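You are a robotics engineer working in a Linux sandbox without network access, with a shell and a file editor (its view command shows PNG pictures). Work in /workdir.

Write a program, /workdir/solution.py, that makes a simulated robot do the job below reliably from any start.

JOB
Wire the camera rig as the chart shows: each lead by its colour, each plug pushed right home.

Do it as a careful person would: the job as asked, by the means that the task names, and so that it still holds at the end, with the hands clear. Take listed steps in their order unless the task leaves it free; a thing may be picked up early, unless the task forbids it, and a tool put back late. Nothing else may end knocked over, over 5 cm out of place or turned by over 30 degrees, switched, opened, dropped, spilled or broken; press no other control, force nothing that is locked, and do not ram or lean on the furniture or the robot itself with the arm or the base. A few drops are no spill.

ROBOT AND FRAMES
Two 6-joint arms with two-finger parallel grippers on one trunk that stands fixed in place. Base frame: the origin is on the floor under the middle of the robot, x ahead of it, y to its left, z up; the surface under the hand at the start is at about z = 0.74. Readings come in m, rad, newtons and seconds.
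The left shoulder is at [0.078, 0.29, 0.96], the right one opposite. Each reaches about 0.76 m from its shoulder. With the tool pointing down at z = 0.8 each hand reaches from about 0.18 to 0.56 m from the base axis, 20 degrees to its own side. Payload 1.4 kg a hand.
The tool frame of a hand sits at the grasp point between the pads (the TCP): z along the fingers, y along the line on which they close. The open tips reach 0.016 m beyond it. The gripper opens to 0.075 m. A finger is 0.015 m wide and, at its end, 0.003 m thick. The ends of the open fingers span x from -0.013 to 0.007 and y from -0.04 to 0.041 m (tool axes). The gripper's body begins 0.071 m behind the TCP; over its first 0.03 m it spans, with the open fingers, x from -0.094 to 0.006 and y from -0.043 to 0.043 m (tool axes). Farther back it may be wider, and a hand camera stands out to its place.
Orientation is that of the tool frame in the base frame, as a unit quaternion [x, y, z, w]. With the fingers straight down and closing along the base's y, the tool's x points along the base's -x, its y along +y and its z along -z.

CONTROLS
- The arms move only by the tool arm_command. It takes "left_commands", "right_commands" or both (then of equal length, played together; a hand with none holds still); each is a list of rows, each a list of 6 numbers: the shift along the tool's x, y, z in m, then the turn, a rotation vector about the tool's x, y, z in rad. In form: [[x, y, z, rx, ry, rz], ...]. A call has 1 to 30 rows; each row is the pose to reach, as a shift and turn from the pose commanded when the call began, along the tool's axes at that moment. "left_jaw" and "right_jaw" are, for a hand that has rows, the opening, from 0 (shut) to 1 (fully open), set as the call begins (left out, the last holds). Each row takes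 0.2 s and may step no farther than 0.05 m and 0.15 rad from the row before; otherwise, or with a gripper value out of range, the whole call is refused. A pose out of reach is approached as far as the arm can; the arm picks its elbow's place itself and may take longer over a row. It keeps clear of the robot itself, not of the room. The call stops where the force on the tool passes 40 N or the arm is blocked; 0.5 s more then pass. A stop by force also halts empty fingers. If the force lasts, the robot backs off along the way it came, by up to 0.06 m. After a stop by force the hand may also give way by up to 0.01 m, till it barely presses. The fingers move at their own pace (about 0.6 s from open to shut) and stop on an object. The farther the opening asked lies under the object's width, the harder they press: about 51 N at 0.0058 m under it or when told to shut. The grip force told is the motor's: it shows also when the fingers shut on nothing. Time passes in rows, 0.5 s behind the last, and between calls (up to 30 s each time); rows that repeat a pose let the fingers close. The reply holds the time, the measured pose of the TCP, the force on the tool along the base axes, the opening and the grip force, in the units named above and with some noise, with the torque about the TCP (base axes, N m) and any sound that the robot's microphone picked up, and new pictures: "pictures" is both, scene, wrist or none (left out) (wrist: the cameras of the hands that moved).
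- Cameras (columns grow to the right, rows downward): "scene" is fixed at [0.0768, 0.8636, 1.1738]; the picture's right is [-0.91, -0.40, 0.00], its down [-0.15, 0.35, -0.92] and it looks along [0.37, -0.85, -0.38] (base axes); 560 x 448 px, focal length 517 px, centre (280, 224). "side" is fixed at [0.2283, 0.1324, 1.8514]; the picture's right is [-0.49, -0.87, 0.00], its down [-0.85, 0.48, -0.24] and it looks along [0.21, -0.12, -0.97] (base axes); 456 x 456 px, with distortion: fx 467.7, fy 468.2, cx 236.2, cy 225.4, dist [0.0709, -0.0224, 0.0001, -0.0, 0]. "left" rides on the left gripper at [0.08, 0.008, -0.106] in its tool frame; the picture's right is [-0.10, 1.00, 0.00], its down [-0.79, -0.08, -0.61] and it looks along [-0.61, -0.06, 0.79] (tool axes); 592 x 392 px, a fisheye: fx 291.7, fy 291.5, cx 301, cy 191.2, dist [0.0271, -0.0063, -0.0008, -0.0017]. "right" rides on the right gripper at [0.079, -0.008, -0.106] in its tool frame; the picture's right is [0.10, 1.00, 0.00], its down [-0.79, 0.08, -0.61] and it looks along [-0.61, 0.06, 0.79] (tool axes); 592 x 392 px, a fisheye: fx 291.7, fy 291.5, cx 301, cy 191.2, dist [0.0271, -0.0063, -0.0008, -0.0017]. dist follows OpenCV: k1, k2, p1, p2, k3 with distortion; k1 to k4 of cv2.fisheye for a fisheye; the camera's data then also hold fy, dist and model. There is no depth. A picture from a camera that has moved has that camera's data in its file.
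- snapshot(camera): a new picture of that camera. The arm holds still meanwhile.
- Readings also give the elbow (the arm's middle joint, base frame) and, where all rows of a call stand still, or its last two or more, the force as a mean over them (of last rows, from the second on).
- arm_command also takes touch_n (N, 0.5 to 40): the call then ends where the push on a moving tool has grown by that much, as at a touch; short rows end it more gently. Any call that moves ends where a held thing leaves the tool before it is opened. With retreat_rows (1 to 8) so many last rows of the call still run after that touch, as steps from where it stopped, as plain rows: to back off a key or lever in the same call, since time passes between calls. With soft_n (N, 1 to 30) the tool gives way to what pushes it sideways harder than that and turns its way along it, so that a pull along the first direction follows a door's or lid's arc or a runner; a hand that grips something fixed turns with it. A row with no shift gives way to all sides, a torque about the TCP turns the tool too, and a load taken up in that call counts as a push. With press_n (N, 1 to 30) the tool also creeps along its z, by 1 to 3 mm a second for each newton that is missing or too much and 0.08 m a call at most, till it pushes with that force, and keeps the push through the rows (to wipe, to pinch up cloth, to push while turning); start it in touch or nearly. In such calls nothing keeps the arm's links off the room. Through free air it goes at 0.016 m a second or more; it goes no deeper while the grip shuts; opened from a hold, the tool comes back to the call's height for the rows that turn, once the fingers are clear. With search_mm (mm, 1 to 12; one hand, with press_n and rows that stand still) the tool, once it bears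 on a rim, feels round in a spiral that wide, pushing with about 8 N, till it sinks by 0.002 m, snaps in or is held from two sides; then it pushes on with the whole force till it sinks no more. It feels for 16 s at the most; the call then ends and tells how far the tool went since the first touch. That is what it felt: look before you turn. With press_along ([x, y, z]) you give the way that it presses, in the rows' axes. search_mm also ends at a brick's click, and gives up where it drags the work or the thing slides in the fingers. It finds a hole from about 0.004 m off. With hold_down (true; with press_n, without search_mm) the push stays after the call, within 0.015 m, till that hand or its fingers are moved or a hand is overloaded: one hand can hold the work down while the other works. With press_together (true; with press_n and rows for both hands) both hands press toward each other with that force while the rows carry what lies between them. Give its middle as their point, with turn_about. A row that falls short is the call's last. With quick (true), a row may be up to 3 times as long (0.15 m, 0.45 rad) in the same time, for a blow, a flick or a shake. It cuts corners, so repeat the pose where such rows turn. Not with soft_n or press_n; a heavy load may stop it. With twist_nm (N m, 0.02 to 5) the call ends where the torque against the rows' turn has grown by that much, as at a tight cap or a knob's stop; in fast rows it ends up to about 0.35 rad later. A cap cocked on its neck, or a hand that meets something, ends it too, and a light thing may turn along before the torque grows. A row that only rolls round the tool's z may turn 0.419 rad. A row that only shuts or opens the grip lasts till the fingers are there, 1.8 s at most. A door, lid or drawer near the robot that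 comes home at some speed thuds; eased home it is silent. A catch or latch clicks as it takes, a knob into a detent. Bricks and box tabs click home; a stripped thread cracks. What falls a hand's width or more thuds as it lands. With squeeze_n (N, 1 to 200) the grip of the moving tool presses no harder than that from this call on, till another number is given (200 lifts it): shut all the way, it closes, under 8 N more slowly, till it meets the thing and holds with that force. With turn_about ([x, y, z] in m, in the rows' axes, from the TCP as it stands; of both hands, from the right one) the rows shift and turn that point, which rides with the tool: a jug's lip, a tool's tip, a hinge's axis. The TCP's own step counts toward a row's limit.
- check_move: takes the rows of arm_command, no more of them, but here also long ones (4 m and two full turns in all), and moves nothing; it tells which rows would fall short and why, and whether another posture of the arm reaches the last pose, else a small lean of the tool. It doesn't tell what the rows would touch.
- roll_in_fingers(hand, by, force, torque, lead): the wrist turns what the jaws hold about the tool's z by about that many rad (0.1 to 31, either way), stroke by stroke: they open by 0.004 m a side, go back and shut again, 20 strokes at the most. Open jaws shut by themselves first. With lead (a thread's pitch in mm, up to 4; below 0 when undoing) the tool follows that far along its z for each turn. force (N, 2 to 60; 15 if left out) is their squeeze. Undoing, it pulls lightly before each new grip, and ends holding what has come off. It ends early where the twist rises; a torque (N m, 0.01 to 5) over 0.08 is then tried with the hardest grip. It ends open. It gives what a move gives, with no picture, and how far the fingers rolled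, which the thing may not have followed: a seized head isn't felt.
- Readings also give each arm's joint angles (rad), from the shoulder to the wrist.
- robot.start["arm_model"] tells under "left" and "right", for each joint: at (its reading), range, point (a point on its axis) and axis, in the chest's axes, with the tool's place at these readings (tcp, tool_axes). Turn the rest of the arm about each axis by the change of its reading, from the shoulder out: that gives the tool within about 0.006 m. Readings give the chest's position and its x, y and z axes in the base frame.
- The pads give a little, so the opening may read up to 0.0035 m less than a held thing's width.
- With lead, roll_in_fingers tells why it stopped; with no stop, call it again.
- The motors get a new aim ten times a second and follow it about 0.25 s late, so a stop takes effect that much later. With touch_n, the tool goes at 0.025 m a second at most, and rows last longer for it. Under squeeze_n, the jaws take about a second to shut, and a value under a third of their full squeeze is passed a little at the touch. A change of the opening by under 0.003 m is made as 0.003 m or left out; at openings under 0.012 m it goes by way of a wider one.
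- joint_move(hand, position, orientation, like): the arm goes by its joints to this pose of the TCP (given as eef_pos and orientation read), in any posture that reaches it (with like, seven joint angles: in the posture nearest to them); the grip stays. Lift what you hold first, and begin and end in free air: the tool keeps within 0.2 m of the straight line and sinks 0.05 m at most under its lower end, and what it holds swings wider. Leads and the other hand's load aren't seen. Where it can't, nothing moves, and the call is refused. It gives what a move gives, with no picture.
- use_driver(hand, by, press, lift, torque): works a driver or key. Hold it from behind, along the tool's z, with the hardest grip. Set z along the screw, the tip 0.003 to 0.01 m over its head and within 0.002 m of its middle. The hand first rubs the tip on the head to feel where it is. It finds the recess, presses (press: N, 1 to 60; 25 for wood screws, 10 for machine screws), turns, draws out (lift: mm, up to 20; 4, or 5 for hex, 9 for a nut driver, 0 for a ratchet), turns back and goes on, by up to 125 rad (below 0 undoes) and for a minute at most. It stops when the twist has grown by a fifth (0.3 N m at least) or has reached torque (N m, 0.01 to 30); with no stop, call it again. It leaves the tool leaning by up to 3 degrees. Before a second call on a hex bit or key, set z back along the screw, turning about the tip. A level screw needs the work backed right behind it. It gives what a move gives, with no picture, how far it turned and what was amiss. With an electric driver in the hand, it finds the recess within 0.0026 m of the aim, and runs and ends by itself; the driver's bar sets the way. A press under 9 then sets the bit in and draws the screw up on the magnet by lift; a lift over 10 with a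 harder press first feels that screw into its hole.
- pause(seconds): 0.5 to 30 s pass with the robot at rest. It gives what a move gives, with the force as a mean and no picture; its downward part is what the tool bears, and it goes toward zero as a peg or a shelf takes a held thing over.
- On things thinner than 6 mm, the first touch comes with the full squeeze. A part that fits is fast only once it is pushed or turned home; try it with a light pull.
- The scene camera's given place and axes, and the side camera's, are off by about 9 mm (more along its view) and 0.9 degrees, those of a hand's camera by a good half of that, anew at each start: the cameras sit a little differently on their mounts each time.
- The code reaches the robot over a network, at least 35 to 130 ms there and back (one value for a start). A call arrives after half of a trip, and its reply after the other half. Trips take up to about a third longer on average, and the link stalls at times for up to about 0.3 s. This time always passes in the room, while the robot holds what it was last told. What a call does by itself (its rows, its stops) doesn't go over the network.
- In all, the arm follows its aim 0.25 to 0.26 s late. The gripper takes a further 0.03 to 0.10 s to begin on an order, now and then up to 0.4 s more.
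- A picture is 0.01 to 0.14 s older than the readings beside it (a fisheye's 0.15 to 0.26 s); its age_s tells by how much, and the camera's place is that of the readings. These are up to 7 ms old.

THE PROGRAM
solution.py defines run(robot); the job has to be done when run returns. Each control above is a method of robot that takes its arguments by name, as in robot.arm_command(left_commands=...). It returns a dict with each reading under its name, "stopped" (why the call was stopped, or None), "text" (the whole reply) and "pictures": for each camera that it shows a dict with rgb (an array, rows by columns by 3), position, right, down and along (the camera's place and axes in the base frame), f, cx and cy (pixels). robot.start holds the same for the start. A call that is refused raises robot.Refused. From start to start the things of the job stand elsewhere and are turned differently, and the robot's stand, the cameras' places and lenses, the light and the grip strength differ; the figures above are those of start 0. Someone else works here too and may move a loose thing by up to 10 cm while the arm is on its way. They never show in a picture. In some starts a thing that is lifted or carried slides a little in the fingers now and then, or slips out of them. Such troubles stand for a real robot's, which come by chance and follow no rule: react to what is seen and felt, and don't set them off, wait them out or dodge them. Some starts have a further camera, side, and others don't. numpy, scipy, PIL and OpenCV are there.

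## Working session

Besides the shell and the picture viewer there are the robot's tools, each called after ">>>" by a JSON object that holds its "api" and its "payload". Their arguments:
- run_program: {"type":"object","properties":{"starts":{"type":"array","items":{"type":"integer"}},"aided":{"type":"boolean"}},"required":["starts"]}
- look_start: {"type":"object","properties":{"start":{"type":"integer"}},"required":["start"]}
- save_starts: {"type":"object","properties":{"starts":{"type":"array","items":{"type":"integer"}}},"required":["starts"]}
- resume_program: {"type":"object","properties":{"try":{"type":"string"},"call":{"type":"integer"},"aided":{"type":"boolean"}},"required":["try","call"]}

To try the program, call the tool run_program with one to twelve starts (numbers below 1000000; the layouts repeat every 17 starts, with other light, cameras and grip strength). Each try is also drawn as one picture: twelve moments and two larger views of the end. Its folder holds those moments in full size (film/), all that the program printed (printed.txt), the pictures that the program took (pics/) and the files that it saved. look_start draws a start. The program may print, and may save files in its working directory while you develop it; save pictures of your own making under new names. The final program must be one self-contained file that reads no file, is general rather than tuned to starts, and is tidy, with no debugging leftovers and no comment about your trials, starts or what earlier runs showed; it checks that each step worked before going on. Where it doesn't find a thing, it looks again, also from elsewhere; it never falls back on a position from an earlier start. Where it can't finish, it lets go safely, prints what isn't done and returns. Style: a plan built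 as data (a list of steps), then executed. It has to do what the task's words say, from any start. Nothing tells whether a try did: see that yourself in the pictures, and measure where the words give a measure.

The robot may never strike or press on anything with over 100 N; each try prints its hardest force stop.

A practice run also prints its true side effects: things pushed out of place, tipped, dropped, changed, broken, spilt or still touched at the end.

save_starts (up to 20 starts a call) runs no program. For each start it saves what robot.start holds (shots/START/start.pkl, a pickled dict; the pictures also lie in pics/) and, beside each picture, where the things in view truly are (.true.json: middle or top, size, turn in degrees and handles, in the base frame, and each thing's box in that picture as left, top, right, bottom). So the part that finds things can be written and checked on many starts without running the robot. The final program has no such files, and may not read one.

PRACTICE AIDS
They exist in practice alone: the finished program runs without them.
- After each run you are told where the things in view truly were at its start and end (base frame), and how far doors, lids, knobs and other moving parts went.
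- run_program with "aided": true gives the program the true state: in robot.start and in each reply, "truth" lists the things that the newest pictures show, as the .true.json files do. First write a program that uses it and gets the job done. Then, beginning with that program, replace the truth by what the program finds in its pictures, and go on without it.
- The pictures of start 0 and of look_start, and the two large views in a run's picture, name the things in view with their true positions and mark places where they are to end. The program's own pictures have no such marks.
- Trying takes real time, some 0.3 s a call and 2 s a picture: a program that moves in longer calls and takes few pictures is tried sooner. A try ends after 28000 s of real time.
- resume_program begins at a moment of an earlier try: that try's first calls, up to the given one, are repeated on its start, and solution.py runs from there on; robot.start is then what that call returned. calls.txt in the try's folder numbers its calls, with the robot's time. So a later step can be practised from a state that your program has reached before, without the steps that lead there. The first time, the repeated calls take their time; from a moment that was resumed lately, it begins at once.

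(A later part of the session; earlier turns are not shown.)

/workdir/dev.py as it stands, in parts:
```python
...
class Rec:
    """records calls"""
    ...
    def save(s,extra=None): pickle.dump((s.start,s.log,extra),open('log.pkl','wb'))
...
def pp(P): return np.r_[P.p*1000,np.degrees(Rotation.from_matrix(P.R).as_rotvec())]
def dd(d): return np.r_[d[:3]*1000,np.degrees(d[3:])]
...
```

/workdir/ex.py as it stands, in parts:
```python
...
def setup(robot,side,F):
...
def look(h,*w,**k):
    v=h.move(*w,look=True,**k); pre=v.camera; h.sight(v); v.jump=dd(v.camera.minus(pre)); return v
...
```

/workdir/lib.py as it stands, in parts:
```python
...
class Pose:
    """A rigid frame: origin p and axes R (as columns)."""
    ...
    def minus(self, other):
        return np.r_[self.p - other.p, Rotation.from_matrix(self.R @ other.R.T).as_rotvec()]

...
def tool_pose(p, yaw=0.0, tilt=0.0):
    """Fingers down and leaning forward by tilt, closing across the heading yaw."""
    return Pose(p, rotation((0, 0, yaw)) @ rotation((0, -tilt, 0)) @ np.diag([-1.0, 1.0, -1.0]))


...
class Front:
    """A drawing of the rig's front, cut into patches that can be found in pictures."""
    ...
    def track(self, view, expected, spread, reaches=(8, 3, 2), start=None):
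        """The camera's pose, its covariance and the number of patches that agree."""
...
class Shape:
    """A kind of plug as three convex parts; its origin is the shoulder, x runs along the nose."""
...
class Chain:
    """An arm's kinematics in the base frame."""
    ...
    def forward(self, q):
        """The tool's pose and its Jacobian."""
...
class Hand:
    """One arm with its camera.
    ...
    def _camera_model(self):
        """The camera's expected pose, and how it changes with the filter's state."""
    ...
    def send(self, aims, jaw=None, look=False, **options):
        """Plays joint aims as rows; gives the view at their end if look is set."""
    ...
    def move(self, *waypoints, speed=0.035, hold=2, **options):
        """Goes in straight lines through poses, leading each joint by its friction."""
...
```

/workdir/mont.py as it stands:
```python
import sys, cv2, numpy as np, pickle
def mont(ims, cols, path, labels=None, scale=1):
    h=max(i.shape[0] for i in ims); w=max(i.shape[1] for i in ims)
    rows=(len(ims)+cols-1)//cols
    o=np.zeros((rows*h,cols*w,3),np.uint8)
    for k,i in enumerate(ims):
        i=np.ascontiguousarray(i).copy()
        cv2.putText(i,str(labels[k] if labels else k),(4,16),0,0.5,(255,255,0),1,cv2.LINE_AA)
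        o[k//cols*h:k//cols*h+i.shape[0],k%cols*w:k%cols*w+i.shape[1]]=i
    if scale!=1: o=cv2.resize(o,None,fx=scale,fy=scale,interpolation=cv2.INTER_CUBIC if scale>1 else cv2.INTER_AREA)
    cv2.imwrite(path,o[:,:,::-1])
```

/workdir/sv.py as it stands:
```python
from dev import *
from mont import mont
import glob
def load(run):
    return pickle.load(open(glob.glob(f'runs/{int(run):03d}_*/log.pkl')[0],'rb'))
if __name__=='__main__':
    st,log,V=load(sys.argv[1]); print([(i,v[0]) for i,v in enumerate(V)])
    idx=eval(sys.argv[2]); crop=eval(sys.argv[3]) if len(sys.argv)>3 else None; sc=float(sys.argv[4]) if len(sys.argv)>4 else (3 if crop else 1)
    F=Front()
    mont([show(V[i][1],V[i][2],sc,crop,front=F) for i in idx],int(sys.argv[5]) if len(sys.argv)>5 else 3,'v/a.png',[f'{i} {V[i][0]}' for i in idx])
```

View /workdir/v/a.png

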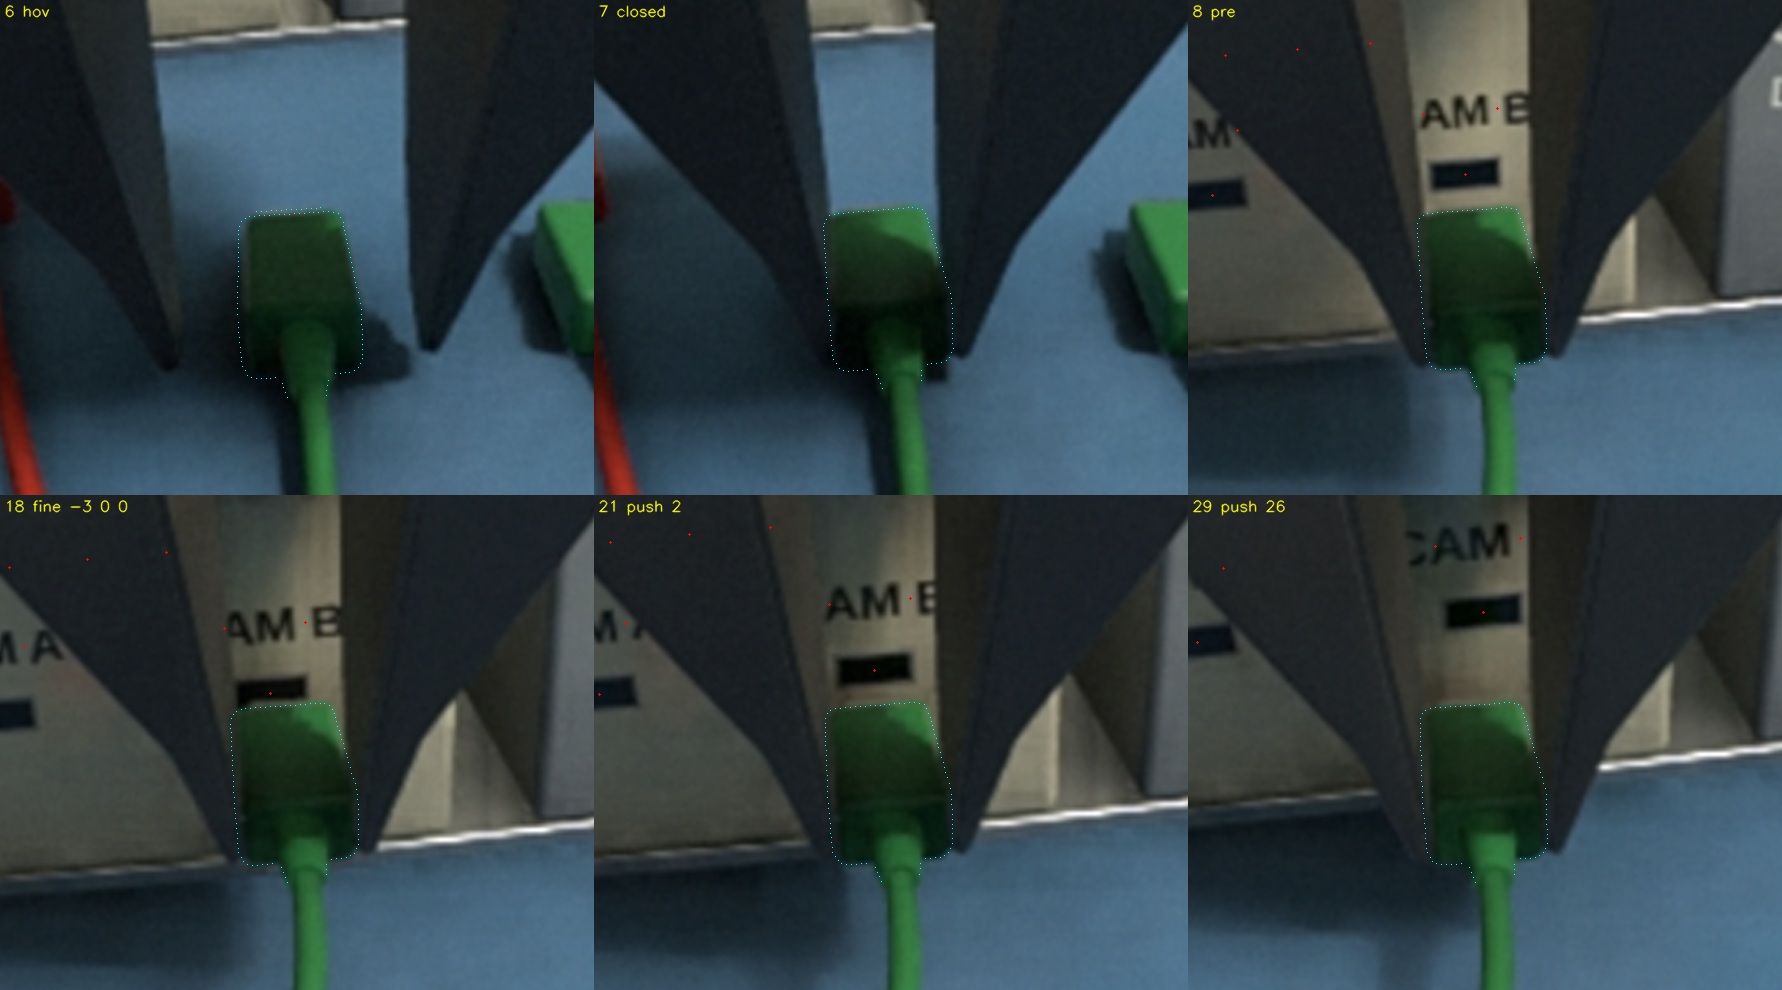

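```bash
cd /workdir; python - <<'E'
from sv import *
st,log,V=load(5)
s=Shape('usb')
for i in (3,4,5,6,7,8,9,18,21,29):
    t,v,p=V[i]; pose=p[0][1]
    if i>=7: v.free[:]=1
    for sg in (.0003,.008):
        f,cov,ag=s.fit(v,'green',pose,np.diag([.01,.01,sg,.01,.01,.1])**2,reaches=(4,3,2,2,1.5,1.5,1.5))
        print(t,pp(f),dd(np.sqrt(np.diag(cov))),round(ag,2))
C=Chain(st,'left'); E=[];E2=[]
for n,a,r in log:
    q=np.array(r['left_joint angles'])[JOINTS]; P=Pose(r['left_eef_pos'],Rotation.from_quat(r['left_orientation']).as_matrix())
    E.append(P.minus(C.forward(q)[0])*1000)
    pic=r['pictures']['left']; c=Pose(pic['position'],Rotation.from_matrix(np.array([pic[k] for k in('right','down','along')]).T).as_matrix())
    E2.append([(P.inv()@c).minus(Pose())*1000,(C.forward(q)[0].inv()@c).minus(Pose())*1000])
E=np.array(E);E2=np.array(E2); print(E.mean(0),E.std(0)); print(E2.std(0)); print(E2.mean(0))
E
```

```text
find [-135.44  182.31  -35.82    0.08   -0.29   -6.54] [0.18 0.1  0.3  0.55 0.52 0.54] 0.73
find [-132.25  183.33  -41.98    0.19   -0.39   -7.23] [0.62 0.16 1.18 0.55 0.53 0.53] 1.0
hov [-138.37  183.42  -36.08   -0.03    0.8    -7.38] [0.43 0.15 0.29 0.52 0.43 0.3 ] 0.54
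hov [-132.4   182.2   -40.3    -0.04   -0.42   -7.29] [0.61 0.13 0.43 0.5  0.42 0.21] 0.97
hov [-139.89  184.12  -35.85   -0.06   -0.11   -7.61] [0.61 0.2  0.3  0.53 0.55 0.38] 0.5
hov [-132.69  182.48  -39.68   -0.01   -0.29   -7.56] [1.08 0.26 0.57 0.52 0.51 0.27] 0.78
hov [-140.64  184.4   -35.85   -0.04    0.07   -7.93] [0.66 0.2  0.3  0.53 0.56 0.43] 0.5
hov [-130.06  182.09  -40.89   -0.01    0.03   -7.86] [1.52 0.31 0.71 0.53 0.55 0.42] 0.73
closed [-139.81  185.41  -35.79   -0.05    1.35   -5.16] [0.65 0.2  0.29 0.53 0.53 0.33] 0.42
closed [-129.05  183.    -40.82   -0.07    1.43   -6.64] [1.93 0.38 0.89 0.53 0.57 0.62] 0.54
pre [-29.57 197.81   0.12   0.47   0.62   0.3 ] [0.63 0.18 0.27 0.5  0.41 0.3 ] 0.53
pre [-28.99 197.74  -0.14   0.45   0.47   0.23] [1.3  0.23 0.58 0.51 0.55 0.33] 0.54
fine -5 0 0 [-15.05 195.97  -1.76  -0.47   1.04   0.09] [0.63 0.16 0.27 0.51 0.42 0.32] 0.47
fine -5 0 0 [-14.7  195.92  -1.93  -0.47   0.97   0.06] [1.38 0.23 0.63 0.51 0.56 0.34] 0.48
fine -3 0 0 [-15.12 195.52  -1.08   0.46   1.4   -0.56] [0.63 0.18 0.27 0.52 0.43 0.34] 0.5
fine -3 0 0 [-13.91 195.33  -1.65   0.44   1.23  -0.9 ] [1.42 0.24 0.66 0.53 0.55 0.39] 0.54
push 2 [-14.85 197.59  -5.17   0.41   2.67  -0.54] [0.59 0.17 0.27 0.51 0.4  0.31] 0.51
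push 2 [-14.26 197.52  -5.46   0.4    2.53  -0.62] [1.33 0.23 0.64 0.51 0.56 0.33] 0.53
push 26 [-14.26 200.89 -15.31   1.42   7.47  -0.84] [0.5  0.19 0.28 0.52 0.4  0.36] 0.53
push 26 [-13.5  200.81 -15.77   1.37   7.33  -0.86] [1.29 0.25 0.77 0.52 0.56 0.39] 0.53
[ 0.12 -0.14  0.09 -0.23 -0.07 -0.24] [0.27 0.31 0.26 0.98 1.08 1.31]
[[0.17 0.18 0.15 0.91 0.88 0.78]
 [0.28 0.2  0.23 0.85 1.05 0.75]]
[[  79.14    8.21 -106.58 -496.11 -546.55 1600.39]
 [  79.      8.12 -106.61 -495.93 -546.87 1600.38]]
```

```bash
cd /workdir; cat > solution.py <<'E'
import sys; sys.path.insert(0,'/workdir')
from ex import *
def run(robot):
    robot=Rec(robot); D=[]
    try: go(robot,D)
    finally: robot.save(D)
def go(robot,D):
    F=Front(); rng=np.random.default_rng(0)
    for side,y in (('left',0.19),('right',-0.15)):
        h=setup(robot,side,F)
        look(h,tool_pose((-0.07,y,0.012),0,27*DEG),jaw=0.016)
        q0=h.q.copy()
        for i in range(110):
            pic=i>=70
            d=rng.normal(size=6)*np.array([3,3,4,6,6,6])*1e-3*rng.choice([0.4,1,2.5])-0.3*(h.q-q0)
            if pic and i%10<6: d[0]=0.002*(1 if i%20<10 else -1)
            way=np.sign(d); aim=h.q+d-h.sag+way*h.drag; qb=h.q
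            n=(2,3,5)[i%3]
            v=h.send([aim]*n,look=pic); cam=None
            if pic:
                e,sl=h._camera_model(); cam=h.front.track(v,e,sl@h.spread@sl.T*25)
                cam=(cam,e,sl)
            D.append((side,qb,d,aim,h.q,n,cam,h.reply[side+'_mean force'],h.reply[side+'_ft_torque'],h.reply[side+'_joint angles']))
        h.move(tool_pose((-0.2,0.33*h.sign,0.1),0,15*DEG))
E
```

```text
(no output)
```

>>> {"api": "run_program", "payload": {"starts": [0,1], "aided": true}}

```text
start 0: the program crashed; ended at 13 s after 6 calls; force stops 0; side effects: none; picture: runs/006_start0/film.png
truly, at the start (base frame, m): white lead middle [0.351, 0.457, 0.743]; white plug middle [0.471, 0.445, 0.747], turned -108.0 degrees; white plug middle [0.456, 0.397, 0.747], turned -108.0 degrees; red lead middle [0.331, 0.251, 0.743]; red plug middle [0.441, 0.293, 0.746], turned -80.0 degrees; red plug middle [0.45, 0.244, 0.746], turned -80.0 degrees; green lead middle [0.268, 0.178, 0.743]; green plug middle [0.388, 0.183, 0.746], turned -98.0 degrees; green plug middle [0.379, 0.135, 0.746], turned -101.0 degrees; yellow lead middle [0.364, 0.003, 0.744]; yellow plug middle [0.484, 0.027, 0.746], turned -90.0 degrees; yellow plug middle [0.481, -0.022, 0.746], turned -91.0 degrees; purple lead middle [0.342, -0.048, 0.744]; purple plug middle [0.461, -0.072, 0.746], turned -108.0 degrees; purple plug middle [0.441, -0.117, 0.746], turned -114.0 degrees; black lead middle [0.289, -0.21, 0.743]
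truly, at the end (base frame, m): white lead middle [0.351, 0.457, 0.743]; white plug middle [0.471, 0.445, 0.747], turned -108.0 degrees; white plug middle [0.456, 0.397, 0.747], turned -108.0 degrees; red lead middle [0.331, 0.251, 0.743]; red plug middle [0.441, 0.293, 0.746], turned -80.0 degrees; red plug middle [0.45, 0.244, 0.746], turned -80.0 degrees; green lead middle [0.268, 0.178, 0.743]; green plug middle [0.388, 0.183, 0.746], turned -98.0 degrees; green plug middle [0.379, 0.135, 0.746], turned -101.0 degrees; yellow lead middle [0.364, 0.003, 0.744]; yellow plug middle [0.484, 0.027, 0.746], turned -90.0 degrees; yellow plug middle [0.481, -0.022, 0.746], turned -91.0 degrees; purple lead middle [0.342, -0.048, 0.744]; purple plug middle [0.461, -0.072, 0.746], turned -108.0 degrees; purple plug middle [0.441, -0.117, 0.746], turned -114.0 degrees; black lead middle [0.289, -0.21, 0.743]
mount [-4.1  -5.18 -0.13  0.16 -0.   -0.38] 0.921875
found True 25
survey 19 [ 2.54 -3.52  4.48 -1.18  0.54  0.08]
survey 38 [ 3.22  3.71  0.78  1.01  0.02 -0.05]
Traceback (most recent call last):
  File "solution.py", line 5, in run
    try: go(robot,D)
         ~~^^^^^^^^^
  File "solution.py", line 23, in go
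    D.append((side,qb,d,aim,h.q,n,cam,h.reply[side+'_mean force'],h.reply[side+'_ft_torque'],h.reply[side+'_joint angles']))
                                      ~~~~~~~^^^^^^^^^^^^^^^^^^^^
KeyError: 'left_mean force'

start 1: the program crashed; ended at 13 s after 6 calls; force stops 0; side effects: none; picture: runs/006_start1/film.png
truly, at the start (base frame, m): white lead middle [0.356, 0.372, 0.743]; white plug middle [0.467, 0.418, 0.747], turned -79.0 degrees; white plug middle [0.477, 0.369, 0.747], turned -79.0 degrees; red lead middle [0.296, 0.201, 0.743]; red plug middle [0.408, 0.24, 0.746], turned -83.0 degrees; red plug middle [0.414, 0.191, 0.746], turned -83.0 degrees; green lead middle [0.4, 0.06, 0.743]; green plug middle [0.485, 0.144, 0.746], turned -58.0 degrees; green plug middle [0.512, 0.101, 0.746], turned -58.0 degrees; yellow lead middle [0.381, 0.009, 0.746]; yellow plug middle [0.501, 0.019, 0.746], turned -98.0 degrees; yellow plug middle [0.494, -0.031, 0.746], turned -98.0 degrees; purple lead middle [0.248, -0.063, 0.743]; purple plug middle [0.354, -0.004, 0.746], turned -73.0 degrees; purple plug middle [0.369, -0.052, 0.746], turned -73.0 degrees; black lead middle [0.398, -0.204, 0.743]
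truly, at the end (base frame, m): white lead middle [0.356, 0.372, 0.743]; white plug middle [0.467, 0.418, 0.747], turned -79.0 degrees; white plug middle [0.477, 0.369, 0.747], turned -79.0 degrees; red lead middle [0.296, 0.201, 0.743]; red plug middle [0.408, 0.24, 0.746], turned -83.0 degrees; red plug middle [0.414, 0.191, 0.746], turned -83.0 degrees; green lead middle [0.4, 0.06, 0.743]; green plug middle [0.485, 0.144, 0.746], turned -58.0 degrees; green plug middle [0.512, 0.101, 0.746], turned -58.0 degrees; yellow lead middle [0.381, 0.009, 0.746]; yellow plug middle [0.501, 0.019, 0.746], turned -98.0 degrees; yellow plug middle [0.494, -0.031, 0.746], turned -98.0 degrees; purple lead middle [0.248, -0.063, 0.743]; purple plug middle [0.354, -0.004, 0.746], turned -73.0 degrees; purple plug middle [0.369, -0.052, 0.746], turned -73.0 degrees; black lead middle [0.398, -0.204, 0.743]
mount [ 2.85  0.2  -1.72 -0.4  -0.27  0.18] 0.828125
found True 25
survey 20 [-1.47 -1.4   4.74 -1.22  0.42 -0.18]
survey 38 [ 2.92  4.76 -0.9   0.93 -0.12  0.09]
Traceback (most recent call last):
  File "solution.py", line 5, in run
    try: go(robot,D)
         ~~^^^^^^^^^
  File "solution.py", line 23, in go
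    D.append((side,qb,d,aim,h.q,n,cam,h.reply[side+'_mean force'],h.reply[side+'_ft_torque'],h.reply[side+'_joint angles']))
                                      ~~~~~~~^^^^^^^^^^^^^^^^^^^^
KeyError: 'left_mean force'
```

```bash
cd /workdir; sed -i "s/h.reply\[side+'_mean force'\]/h.force/" solution.py
```

```text
(no output)
```

>>> {"api": "run_program", "payload": {"starts": [0,1], "aided": true}}

```text
start 0: the program ran to its end; ended at 320 s after 232 calls; force stops 0; side effects: none; picture: runs/007_start0/film.png
truly, at the start (base frame, m): white lead middle [0.351, 0.457, 0.743]; white plug middle [0.471, 0.445, 0.747], turned -108.0 degrees; white plug middle [0.456, 0.397, 0.747], turned -108.0 degrees; red lead middle [0.331, 0.251, 0.743]; red plug middle [0.441, 0.293, 0.746], turned -80.0 degrees; red plug middle [0.45, 0.244, 0.746], turned -80.0 degrees; green lead middle [0.268, 0.178, 0.743]; green plug middle [0.388, 0.183, 0.746], turned -98.0 degrees; green plug middle [0.379, 0.135, 0.746], turned -101.0 degrees; yellow lead middle [0.364, 0.003, 0.744]; yellow plug middle [0.484, 0.027, 0.746], turned -90.0 degrees; yellow plug middle [0.481, -0.022, 0.746], turned -91.0 degrees; purple lead middle [0.342, -0.048, 0.744]; purple plug middle [0.461, -0.072, 0.746], turned -108.0 degrees; purple plug middle [0.441, -0.117, 0.746], turned -114.0 degrees; black lead middle [0.289, -0.21, 0.743]
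truly, at the end (base frame, m): white lead middle [0.351, 0.457, 0.743]; white plug middle [0.471, 0.445, 0.747], turned -108.0 degrees; white plug middle [0.456, 0.397, 0.747], turned -108.0 degrees; red lead middle [0.331, 0.251, 0.743]; red plug middle [0.441, 0.293, 0.746], turned -80.0 degrees; red plug middle [0.45, 0.244, 0.746], turned -80.0 degrees; green lead middle [0.268, 0.178, 0.743]; green plug middle [0.388, 0.183, 0.746], turned -98.0 degrees; green plug middle [0.379, 0.135, 0.746], turned -101.0 degrees; yellow lead middle [0.364, 0.003, 0.744]; yellow plug middle [0.484, 0.027, 0.746], turned -90.0 degrees; yellow plug middle [0.481, -0.022, 0.746], turned -91.0 degrees; purple lead middle [0.342, -0.048, 0.744]; purple plug middle [0.461, -0.072, 0.746], turned -108.0 degrees; purple plug middle [0.441, -0.117, 0.746], turned -114.0 degrees; black lead middle [0.289, -0.21, 0.743]
mount [-4.11 -5.25 -0.15  0.14  0.   -0.39] 0.9375
found True 25
survey 19 [ 2.53 -3.98  4.35 -1.04  0.58 -0.22]
survey 38 [ 3.13  3.39  0.76  1.1  -0.03 -0.1 ]
mount [  4.29  -6.17 -11.85  -0.01  -0.06   0.87] 0.921875
found True 28
survey 24 [ 0.46  1.99  4.07  1.18  0.4  -0.09]
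survey 35 [ 3.21 -3.45 -0.06 -1.24 -0.06  0.07]

start 1: the program ran to its end; ended at 326 s after 232 calls; force stops 0; side effects: none; picture: runs/007_start1/film.png
truly, at the start (base frame, m): white lead middle [0.356, 0.372, 0.743]; white plug middle [0.467, 0.418, 0.747], turned -79.0 degrees; white plug middle [0.477, 0.369, 0.747], turned -79.0 degrees; red lead middle [0.296, 0.201, 0.743]; red plug middle [0.408, 0.24, 0.746], turned -83.0 degrees; red plug middle [0.414, 0.191, 0.746], turned -83.0 degrees; green lead middle [0.4, 0.06, 0.743]; green plug middle [0.485, 0.144, 0.746], turned -58.0 degrees; green plug middle [0.512, 0.101, 0.746], turned -58.0 degrees; yellow lead middle [0.381, 0.009, 0.746]; yellow plug middle [0.501, 0.019, 0.746], turned -98.0 degrees; yellow plug middle [0.494, -0.031, 0.746], turned -98.0 degrees; purple lead middle [0.248, -0.063, 0.743]; purple plug middle [0.354, -0.004, 0.746], turned -73.0 degrees; purple plug middle [0.369, -0.052, 0.746], turned -73.0 degrees; black lead middle [0.398, -0.204, 0.743]
truly, at the end (base frame, m): white lead middle [0.356, 0.372, 0.743]; white plug middle [0.467, 0.418, 0.747], turned -79.0 degrees; white plug middle [0.477, 0.369, 0.747], turned -79.0 degrees; red lead middle [0.296, 0.201, 0.743]; red plug middle [0.408, 0.24, 0.746], turned -83.0 degrees; red plug middle [0.414, 0.191, 0.746], turned -83.0 degrees; green lead middle [0.4, 0.06, 0.743]; green plug middle [0.485, 0.144, 0.746], turned -58.0 degrees; green plug middle [0.512, 0.101, 0.746], turned -58.0 degrees; yellow lead middle [0.381, 0.009, 0.746]; yellow plug middle [0.501, 0.019, 0.746], turned -98.0 degrees; yellow plug middle [0.494, -0.031, 0.746], turned -98.0 degrees; purple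 lead middle [0.248, -0.063, 0.743]; purple plug middle [0.354, -0.004, 0.746], turned -73.0 degrees; purple plug middle [0.369, -0.052, 0.746], turned -73.0 degrees; black lead middle [0.398, -0.204, 0.743]
mount [ 2.86  0.17 -1.74 -0.4  -0.28  0.17] 0.828125
found True 25
survey 20 [-1.71 -1.47  4.42 -1.    0.36 -0.06]
survey 38 [ 2.77  4.8  -0.96  0.99  0.05  0.14]
mount [-1.42  2.04  8.89 -0.46 -0.05  0.11] 0.875
found True 34
survey 23 [-1.95  0.41  2.8   0.84  0.33 -0.26]
survey 35 [ 0.36 -2.55 -2.74 -0.84 -0.06  0.02]
```

```bash
cd /workdir; python -c "import matplotlib; print(matplotlib.__version__)"; cat > plot.py <<'E'
import numpy as np, cv2
def panel(series,title='',w=300,h=230,xl=None,yl=None,line=False):
    im=np.full((h,w,3),255,np.uint8)
    X=np.concatenate([np.asarray(s[0],float) for s in series]); Y=np.concatenate([np.asarray(s[1],float) for s in series])
    xl=xl or (X.min(),X.max()+1e-9); yl=yl or (Y.min(),Y.max()+1e-9)
    f=lambda x,y:(int(10+(x-xl[0])/(xl[1]-xl[0])*(w-20)),int(h-10-(y-yl[0])/(yl[1]-yl[0])*(h-34)))
    cv2.line(im,f(0,yl[0]),f(0,yl[1]),(200,200,200)); cv2.line(im,f(xl[0],0),f(xl[1],0),(200,200,200))
    cols=[(220,0,0),(0,150,0),(0,0,255),(200,120,0),(150,0,150),(0,150,150),(0,0,0)]
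    for k,(x,y) in enumerate(series):
        P=[f(a,b) for a,b in zip(x,y)]
        for p in P: cv2.circle(im,p,2,cols[k%7],-1)
        if line:
            for a,b in zip(P[:-1],P[1:]): cv2.line(im,a,b,cols[k%7])
    cv2.putText(im,'%s x[%.1f,%.1f] y[%.1f,%.1f]'%(title,*xl,*yl),(2,12),0,0.38,(0,0,0),1,cv2.LINE_AA); cv2.rectangle(im,(0,0),(w-1,h-1),(0,0,0))
    return im
def grid(ps,cols,path='v/a.png'):
    while len(ps)%cols: ps.append(np.full_like(ps[0],255))
    cv2.imwrite(path,np.vstack([np.hstack(ps[i:i+cols]) for i in range(0,len(ps),cols)])[:,:,::-1])
E
python - <<'E'
from dev import *
from plot import *
ps=[]
for s in (0,1):
    st,log,D=pickle.load(open(f'runs/007_start{s}/log.pkl','rb'))
    for side in('left','right'):
        d=[x for x in D if x[0]==side]
        qb,aim,q,n=[np.array([x[i] for x in d]) for i in (1,3,4,5)]
        for j in range(6):
            ps.append(panel([((aim-qb)[n==m,j]*1e3,(q-qb)[n==m,j]*1e3) for m in (2,3,5)],f'{s}{side[0]} j{j+1}'))
grid(ps,6)
E
```

```text
Traceback (most recent call last):
  File "<string>", line 1, in <module>
    import matplotlib; print(matplotlib.__version__)
    ^^^^^^^^^^^^^^^^^
ModuleNotFoundError: No module named 'matplotlib'
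```

View /workdir/v/a.png

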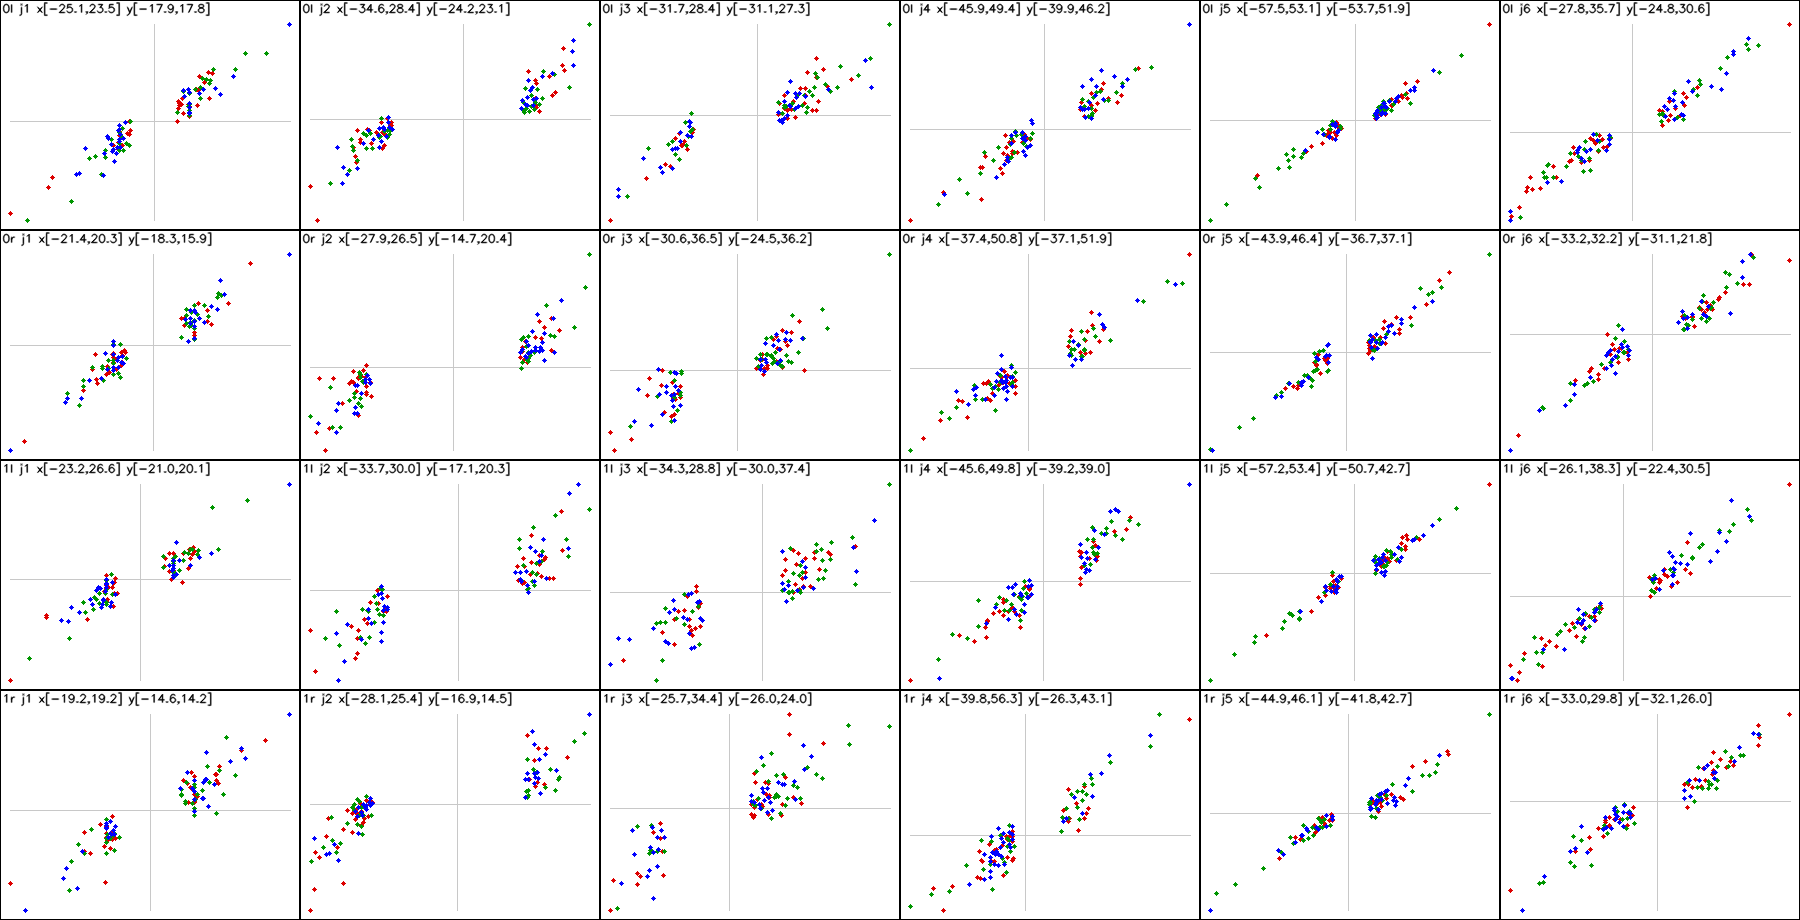

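```bash
cd /workdir; python - <<'E'
from dev import *
from plot import *
ps=[]
for s,side in ((0,'left'),(1,'right')):
    st,log,D=pickle.load(open(f'runs/007_start{s}/log.pkl','rb'))
    d=[x for x in D if x[0]==side]
    qb,dq,aim,q,n=[np.array([x[i] for x in d]) for i in (1,2,3,4,5)]
    w=np.sign(dq); e=(q-aim)*1e3
    R=[]
    for j in range(6):
        A=np.c_[np.ones(len(w)),w[:,j]]; c=np.linalg.lstsq(A,e[:,j],rcond=None)[0]; r=e[:,j]-A@c; R.append(r)
        A2=np.c_[A,np.roll(w[:,j],1),dq[:,j]*1e3,(aim-np.roll(aim,1,0))[:,j]*1e3][1:]; c2=np.linalg.lstsq(A2,e[1:,j],rcond=None)[0]
        A3=np.c_[A,(aim-np.roll(aim,1,0))*1e3,(aim-qb)*1e3][1:]; c3=np.linalg.lstsq(A3,e[1:,j],rcond=None)[0]
        print(j,c,r.std().round(2),'ac',np.corrcoef(r[1:],r[:-1])[0,1].round(2),c2,(e[1:,j]-A2@c2).std().round(2),(e[1:,j]-A3@c3).std().round(2))
    R=np.array(R).T; print(np.corrcoef(R.T))
    J=Chain(st,side).forward(q.mean(0))[1]; print('cart',(R@J.T).std(0)); print(J)
    for j in range(6): ps.append(panel([(np.arange(len(w))[w[:,j]==k],e[w[:,j]==k,j]) for k in (1,-1)],f'j{j+1} time'))
    for j in range(6): ps.append(panel([((q-q.mean(0))[w[:,j]==k,j]*1e3,e[w[:,j]==k,j]) for k in (1,-1)],f'j{j+1} vs q'))
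    F=np.array([np.r_[x[7],x[8]] for x in d]); print(F.std(0)); T=F@J
    for j in range(6): print(j,np.polyfit(e[:,j]*1e-3,T[:,j],1),np.corrcoef(e[:,j],T[:,j])[0,1])
grid(ps,6)
E
```

```text
0 [ 0.22 -2.8 ] 1.9 ac 0.33 [ 0.13 -2.81  0.2  -0.48  0.25] 1.53 1.46
1 [  2.86 -12.78] 2.67 ac 0.19 [  2.76 -15.44   3.29  -0.19   0.19] 2.48 2.43
2 [ 1.78 -6.38] 3.38 ac 0.27 [ 2.58 -8.67  1.54 -0.31  0.27] 3.26 3.15
3 [-1.12 -3.69] 4.33 ac 0.0 [-1.39 -2.92 -0.73 -0.11  0.01] 4.21 3.7
4 [-0.57 -4.6 ] 2.46 ac 0.07 [-0.51 -4.87 -0.52 -0.12  0.09] 2.25 2.16
5 [ 1.29 -3.84] 2.53 ac 0.14 [ 0.97 -4.    0.2  -0.23  0.15] 2.41 2.28
[[ 1.    0.01 -0.1   0.09  0.45  0.39]
 [ 0.01  1.   -0.52  0.29 -0.06  0.06]
 [-0.1  -0.52  1.   -0.59  0.04 -0.2 ]
 [ 0.09  0.29 -0.59  1.   -0.03  0.14]
 [ 0.45 -0.06  0.04 -0.03  1.    0.34]
 [ 0.39  0.06 -0.2   0.14  0.34  1.  ]]
cart [0.98 0.81 0.98 2.32 4.05 2.53]
[[-0.12 -0.15 -0.37 -0.22  0.05 -0.  ]
 [-0.41  0.05  0.11  0.07  0.16 -0.04]
 [-0.   -0.41 -0.28 -0.08  0.01  0.  ]
 [ 0.    0.3   0.3   0.3   0.84 -0.49]
 [ 0.    0.96  0.96  0.96 -0.26  0.03]
 [-1.    0.   -0.   -0.    0.48  0.87]]
[1.02 0.48 0.67 0.02 0.03 0.02]
0 [16.53  0.01] 0.34774739033131635
1 [ 9.47 -0.  ] 0.5072518840669854
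2 [35.91 -0.03] 0.7011832905680511
3 [ 5.94 -0.03] 0.147746902507404
4 [ 0.49 -0.01] 0.04145033913244468
5 [0.86 0.  ] 0.13575990789420403
0 [-0.61 -2.91] 2.07 ac 0.39 [-0.34 -3.51  0.49 -0.58  0.38] 1.64 1.53
1 [  3.21 -13.84] 2.55 ac 0.35 [  2.77 -17.66   4.87  -0.49   0.31] 2.27 2.22
2 [-0.05 -5.23] 4.85 ac 0.35 [ 1.19 -6.73  1.81 -0.51  0.32] 4.34 3.86
3 [-1.33 -5.3 ] 4.66 ac 0.07 [-1.54 -4.64 -0.18 -0.28  0.11] 4.32 3.99
4 [-0.73 -5.14] 2.51 ac -0.01 [-0.77 -4.7  -0.61 -0.07 -0.  ] 2.31 2.28
5 [-0.18 -3.67] 2.63 ac 0.16 [-0.29 -4.57  0.45 -0.16  0.16] 2.54 2.27
[[ 1.    0.1  -0.03  0.05  0.4   0.59]
 [ 0.1   1.   -0.41  0.19  0.06  0.14]
 [-0.03 -0.41  1.   -0.55 -0.14 -0.09]
 [ 0.05  0.19 -0.55  1.   -0.02  0.08]
 [ 0.4   0.06 -0.14 -0.02  1.    0.29]
 [ 0.59  0.14 -0.09  0.08  0.29  1.  ]]
cart [1.41 0.93 1.19 2.45 4.47 2.21]
[[-0.14 -0.16 -0.36 -0.22  0.06  0.  ]
 [ 0.41 -0.06 -0.13 -0.08 -0.16  0.04]
 [ 0.   -0.42 -0.26 -0.05  0.01  0.  ]
 [ 0.   -0.35 -0.35 -0.35 -0.87  0.39]
 [ 0.    0.94  0.94  0.94 -0.32 -0.  ]
 [ 1.    0.    0.    0.   -0.37 -0.92]]
[0.94 0.5  0.63 0.03 0.02 0.02]
0 [11.58 -0.01] 0.25284343068715964
1 [ 8.4  -0.03] 0.5114358752074092
2 [21.39  0.01] 0.4487579564669924
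3 [ 2.82 -0.04] 0.0864965437828771
4 [-0.07  0.  ] -0.006126902272748288
5 [1.21 0.  ] 0.16583602146018867
```

View /workdir/v/a.png

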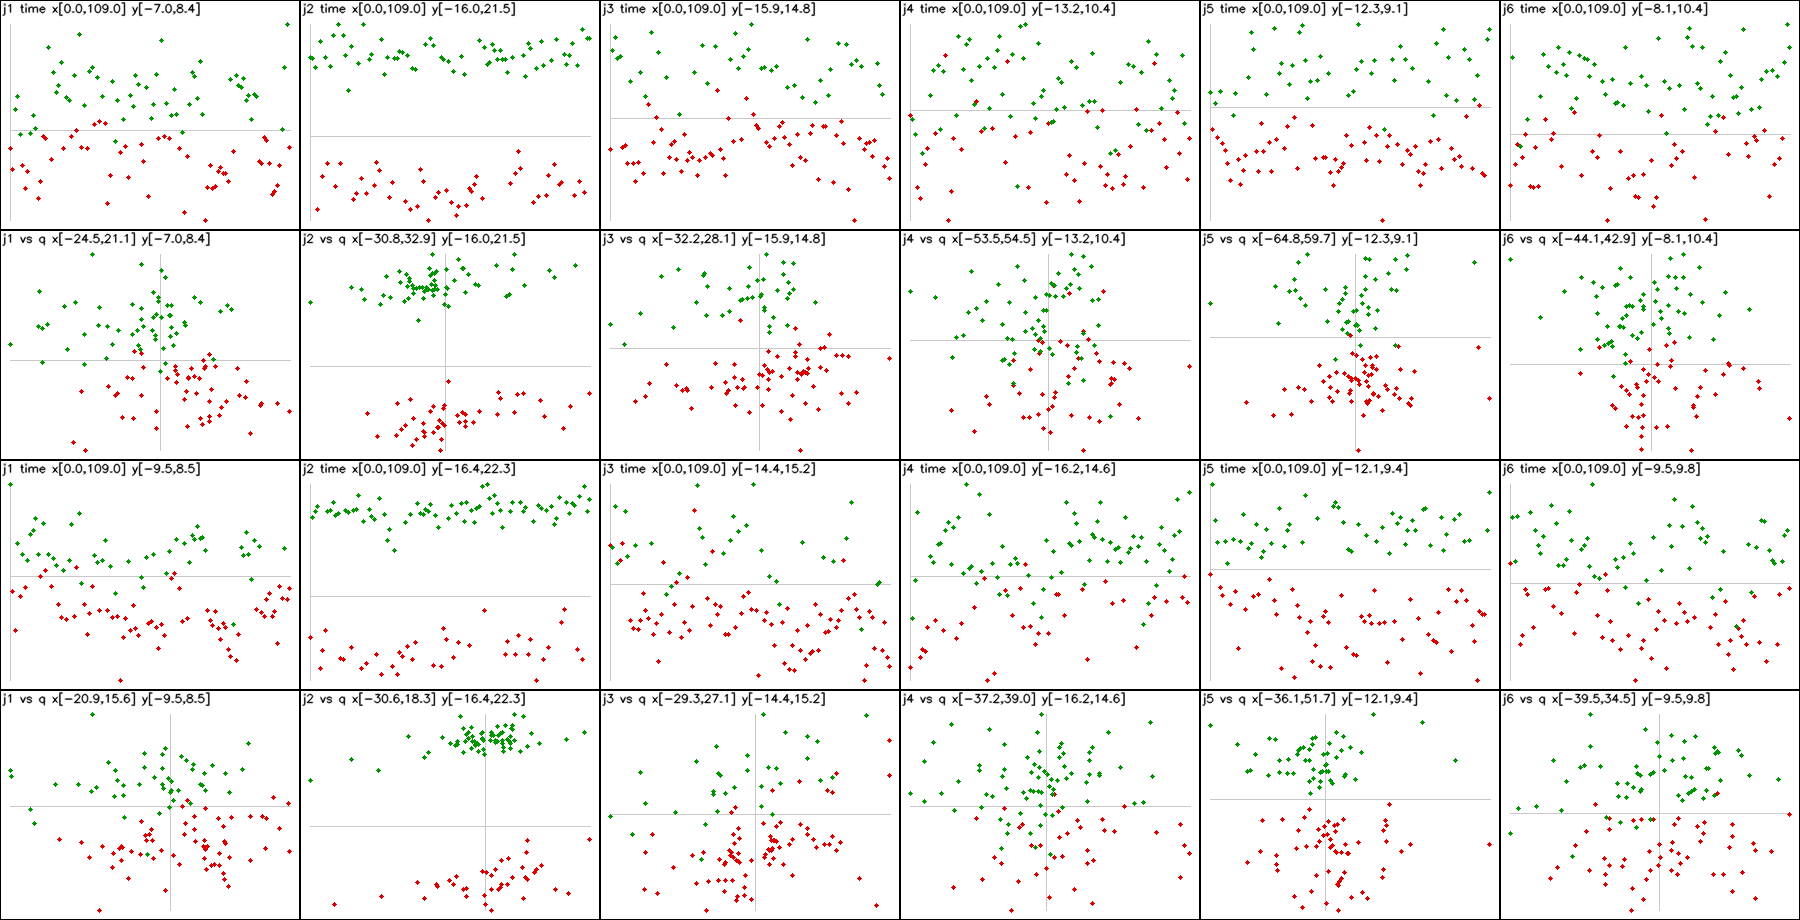

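```bash
cd /workdir; cat > solution.py <<'E'
import sys; sys.path.insert(0,'/workdir')
from ex import *
def run(robot):
    robot=Rec(robot); D=[]
    try: go(robot,D)
    finally: robot.save(D)
def go(robot,D):
    F=Front(); rng=np.random.default_rng(0)
    h=Hand(robot,'left',F)
    h.move(tool_pose((0.46,0.19,0.81),0,27*DEG),jaw=0.016)
    q0=h.q.copy(); amp=np.array([12,25,20,20,15,15])*1e-3
    def do(tag,aims):
        h.send(aims); D.append((tag,aims[-1],h.q,h.reply['t'],h.force,np.array(h.reply['left_joint angles'])[JOINTS]))
    tri=np.r_[np.linspace(0,1,16)[1:],np.linspace(1,-1,31)[1:],np.linspace(-1,0,16)[1:]]
    for t in tri: do('all',[q0+amp*t])
    for t in tri: do('j2',[q0+amp*t*[1,1,0,0,0,0]])
    last=q0
    for k in range(8):
        for sg in (1,-1):
            a=q0+amp*sg; do('slow',[last+(a-last)*f for f in np.linspace(0,1,11)[1:]]); last=a
            if k<2:
                for _ in range(4): do('hold',[a])
    for k in range(8):
        for sg in (1,-1): do('step',[q0+amp*sg]*2)
E
```

```text
(no output)
```

>>> {"api": "run_program", "payload": {"starts": [0], "aided": true}}

```text
start 0: the program ran to its end; ended at 173 s after 169 calls; force stops 0; side effects: none; picture: runs/008_start0/film.png
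truly, at the start (base frame, m): white lead middle [0.351, 0.457, 0.743]; white plug middle [0.471, 0.445, 0.747], turned -108.0 degrees; white plug middle [0.456, 0.397, 0.747], turned -108.0 degrees; red lead middle [0.331, 0.251, 0.743]; red plug middle [0.441, 0.293, 0.746], turned -80.0 degrees; red plug middle [0.45, 0.244, 0.746], turned -80.0 degrees; green lead middle [0.268, 0.178, 0.743]; green plug middle [0.388, 0.183, 0.746], turned -98.0 degrees; green plug middle [0.379, 0.135, 0.746], turned -101.0 degrees; yellow lead middle [0.364, 0.003, 0.744]; yellow plug middle [0.484, 0.027, 0.746], turned -90.0 degrees; yellow plug middle [0.481, -0.022, 0.746], turned -91.0 degrees; purple lead middle [0.342, -0.048, 0.744]; purple plug middle [0.461, -0.072, 0.746], turned -108.0 degrees; purple plug middle [0.441, -0.117, 0.746], turned -114.0 degrees; black lead middle [0.289, -0.21, 0.743]
truly, at the end (base frame, m): white lead middle [0.351, 0.457, 0.743]; white plug middle [0.471, 0.445, 0.747], turned -108.0 degrees; white plug middle [0.456, 0.397, 0.747], turned -108.0 degrees; red lead middle [0.331, 0.251, 0.743]; red plug middle [0.441, 0.293, 0.746], turned -80.0 degrees; red plug middle [0.45, 0.244, 0.746], turned -80.0 degrees; green lead middle [0.268, 0.178, 0.743]; green plug middle [0.388, 0.183, 0.746], turned -98.0 degrees; green plug middle [0.379, 0.135, 0.746], turned -101.0 degrees; yellow lead middle [0.364, 0.003, 0.744]; yellow plug middle [0.484, 0.027, 0.746], turned -90.0 degrees; yellow plug middle [0.481, -0.022, 0.746], turned -91.0 degrees; purple lead middle [0.342, -0.048, 0.744]; purple plug middle [0.461, -0.072, 0.746], turned -108.0 degrees; purple plug middle [0.441, -0.117, 0.746], turned -114.0 degrees; black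 lead middle [0.289, -0.21, 0.743]
```

```bash
cd /workdir; python - <<'E'
from dev import *
from plot import *
st,log,D=pickle.load(open(f'runs/008_start0/log.pkl','rb'))
ps=[]; q0=D[59][1]
for tags in (('all',),('j2',)):
    d=[x for x in D if x[0] in tags]; aim=np.array([x[1] for x in d])-q0; q=np.array([x[2] for x in d])-q0; qr=np.array([x[5] for x in d])-q0
    for j in range(6): ps.append(panel([(np.arange(len(d)),v[:,j]*1e3) for v in (aim,q,qr)],f'{tags[0]} j{j+1}',h=330))
d=[x for x in D if x[0] in ('slow','hold','step')]; e=np.array([x[2]-x[1] for x in d])*1e3; T=np.array([x[0] for x in d])
for j in range(6): ps.append(panel([(np.flatnonzero(T==t),e[T==t,j]) for t in ('slow','hold','step')],f'j{j+1}',h=330))
grid(ps,6)
E
```

```text
(no output)
```

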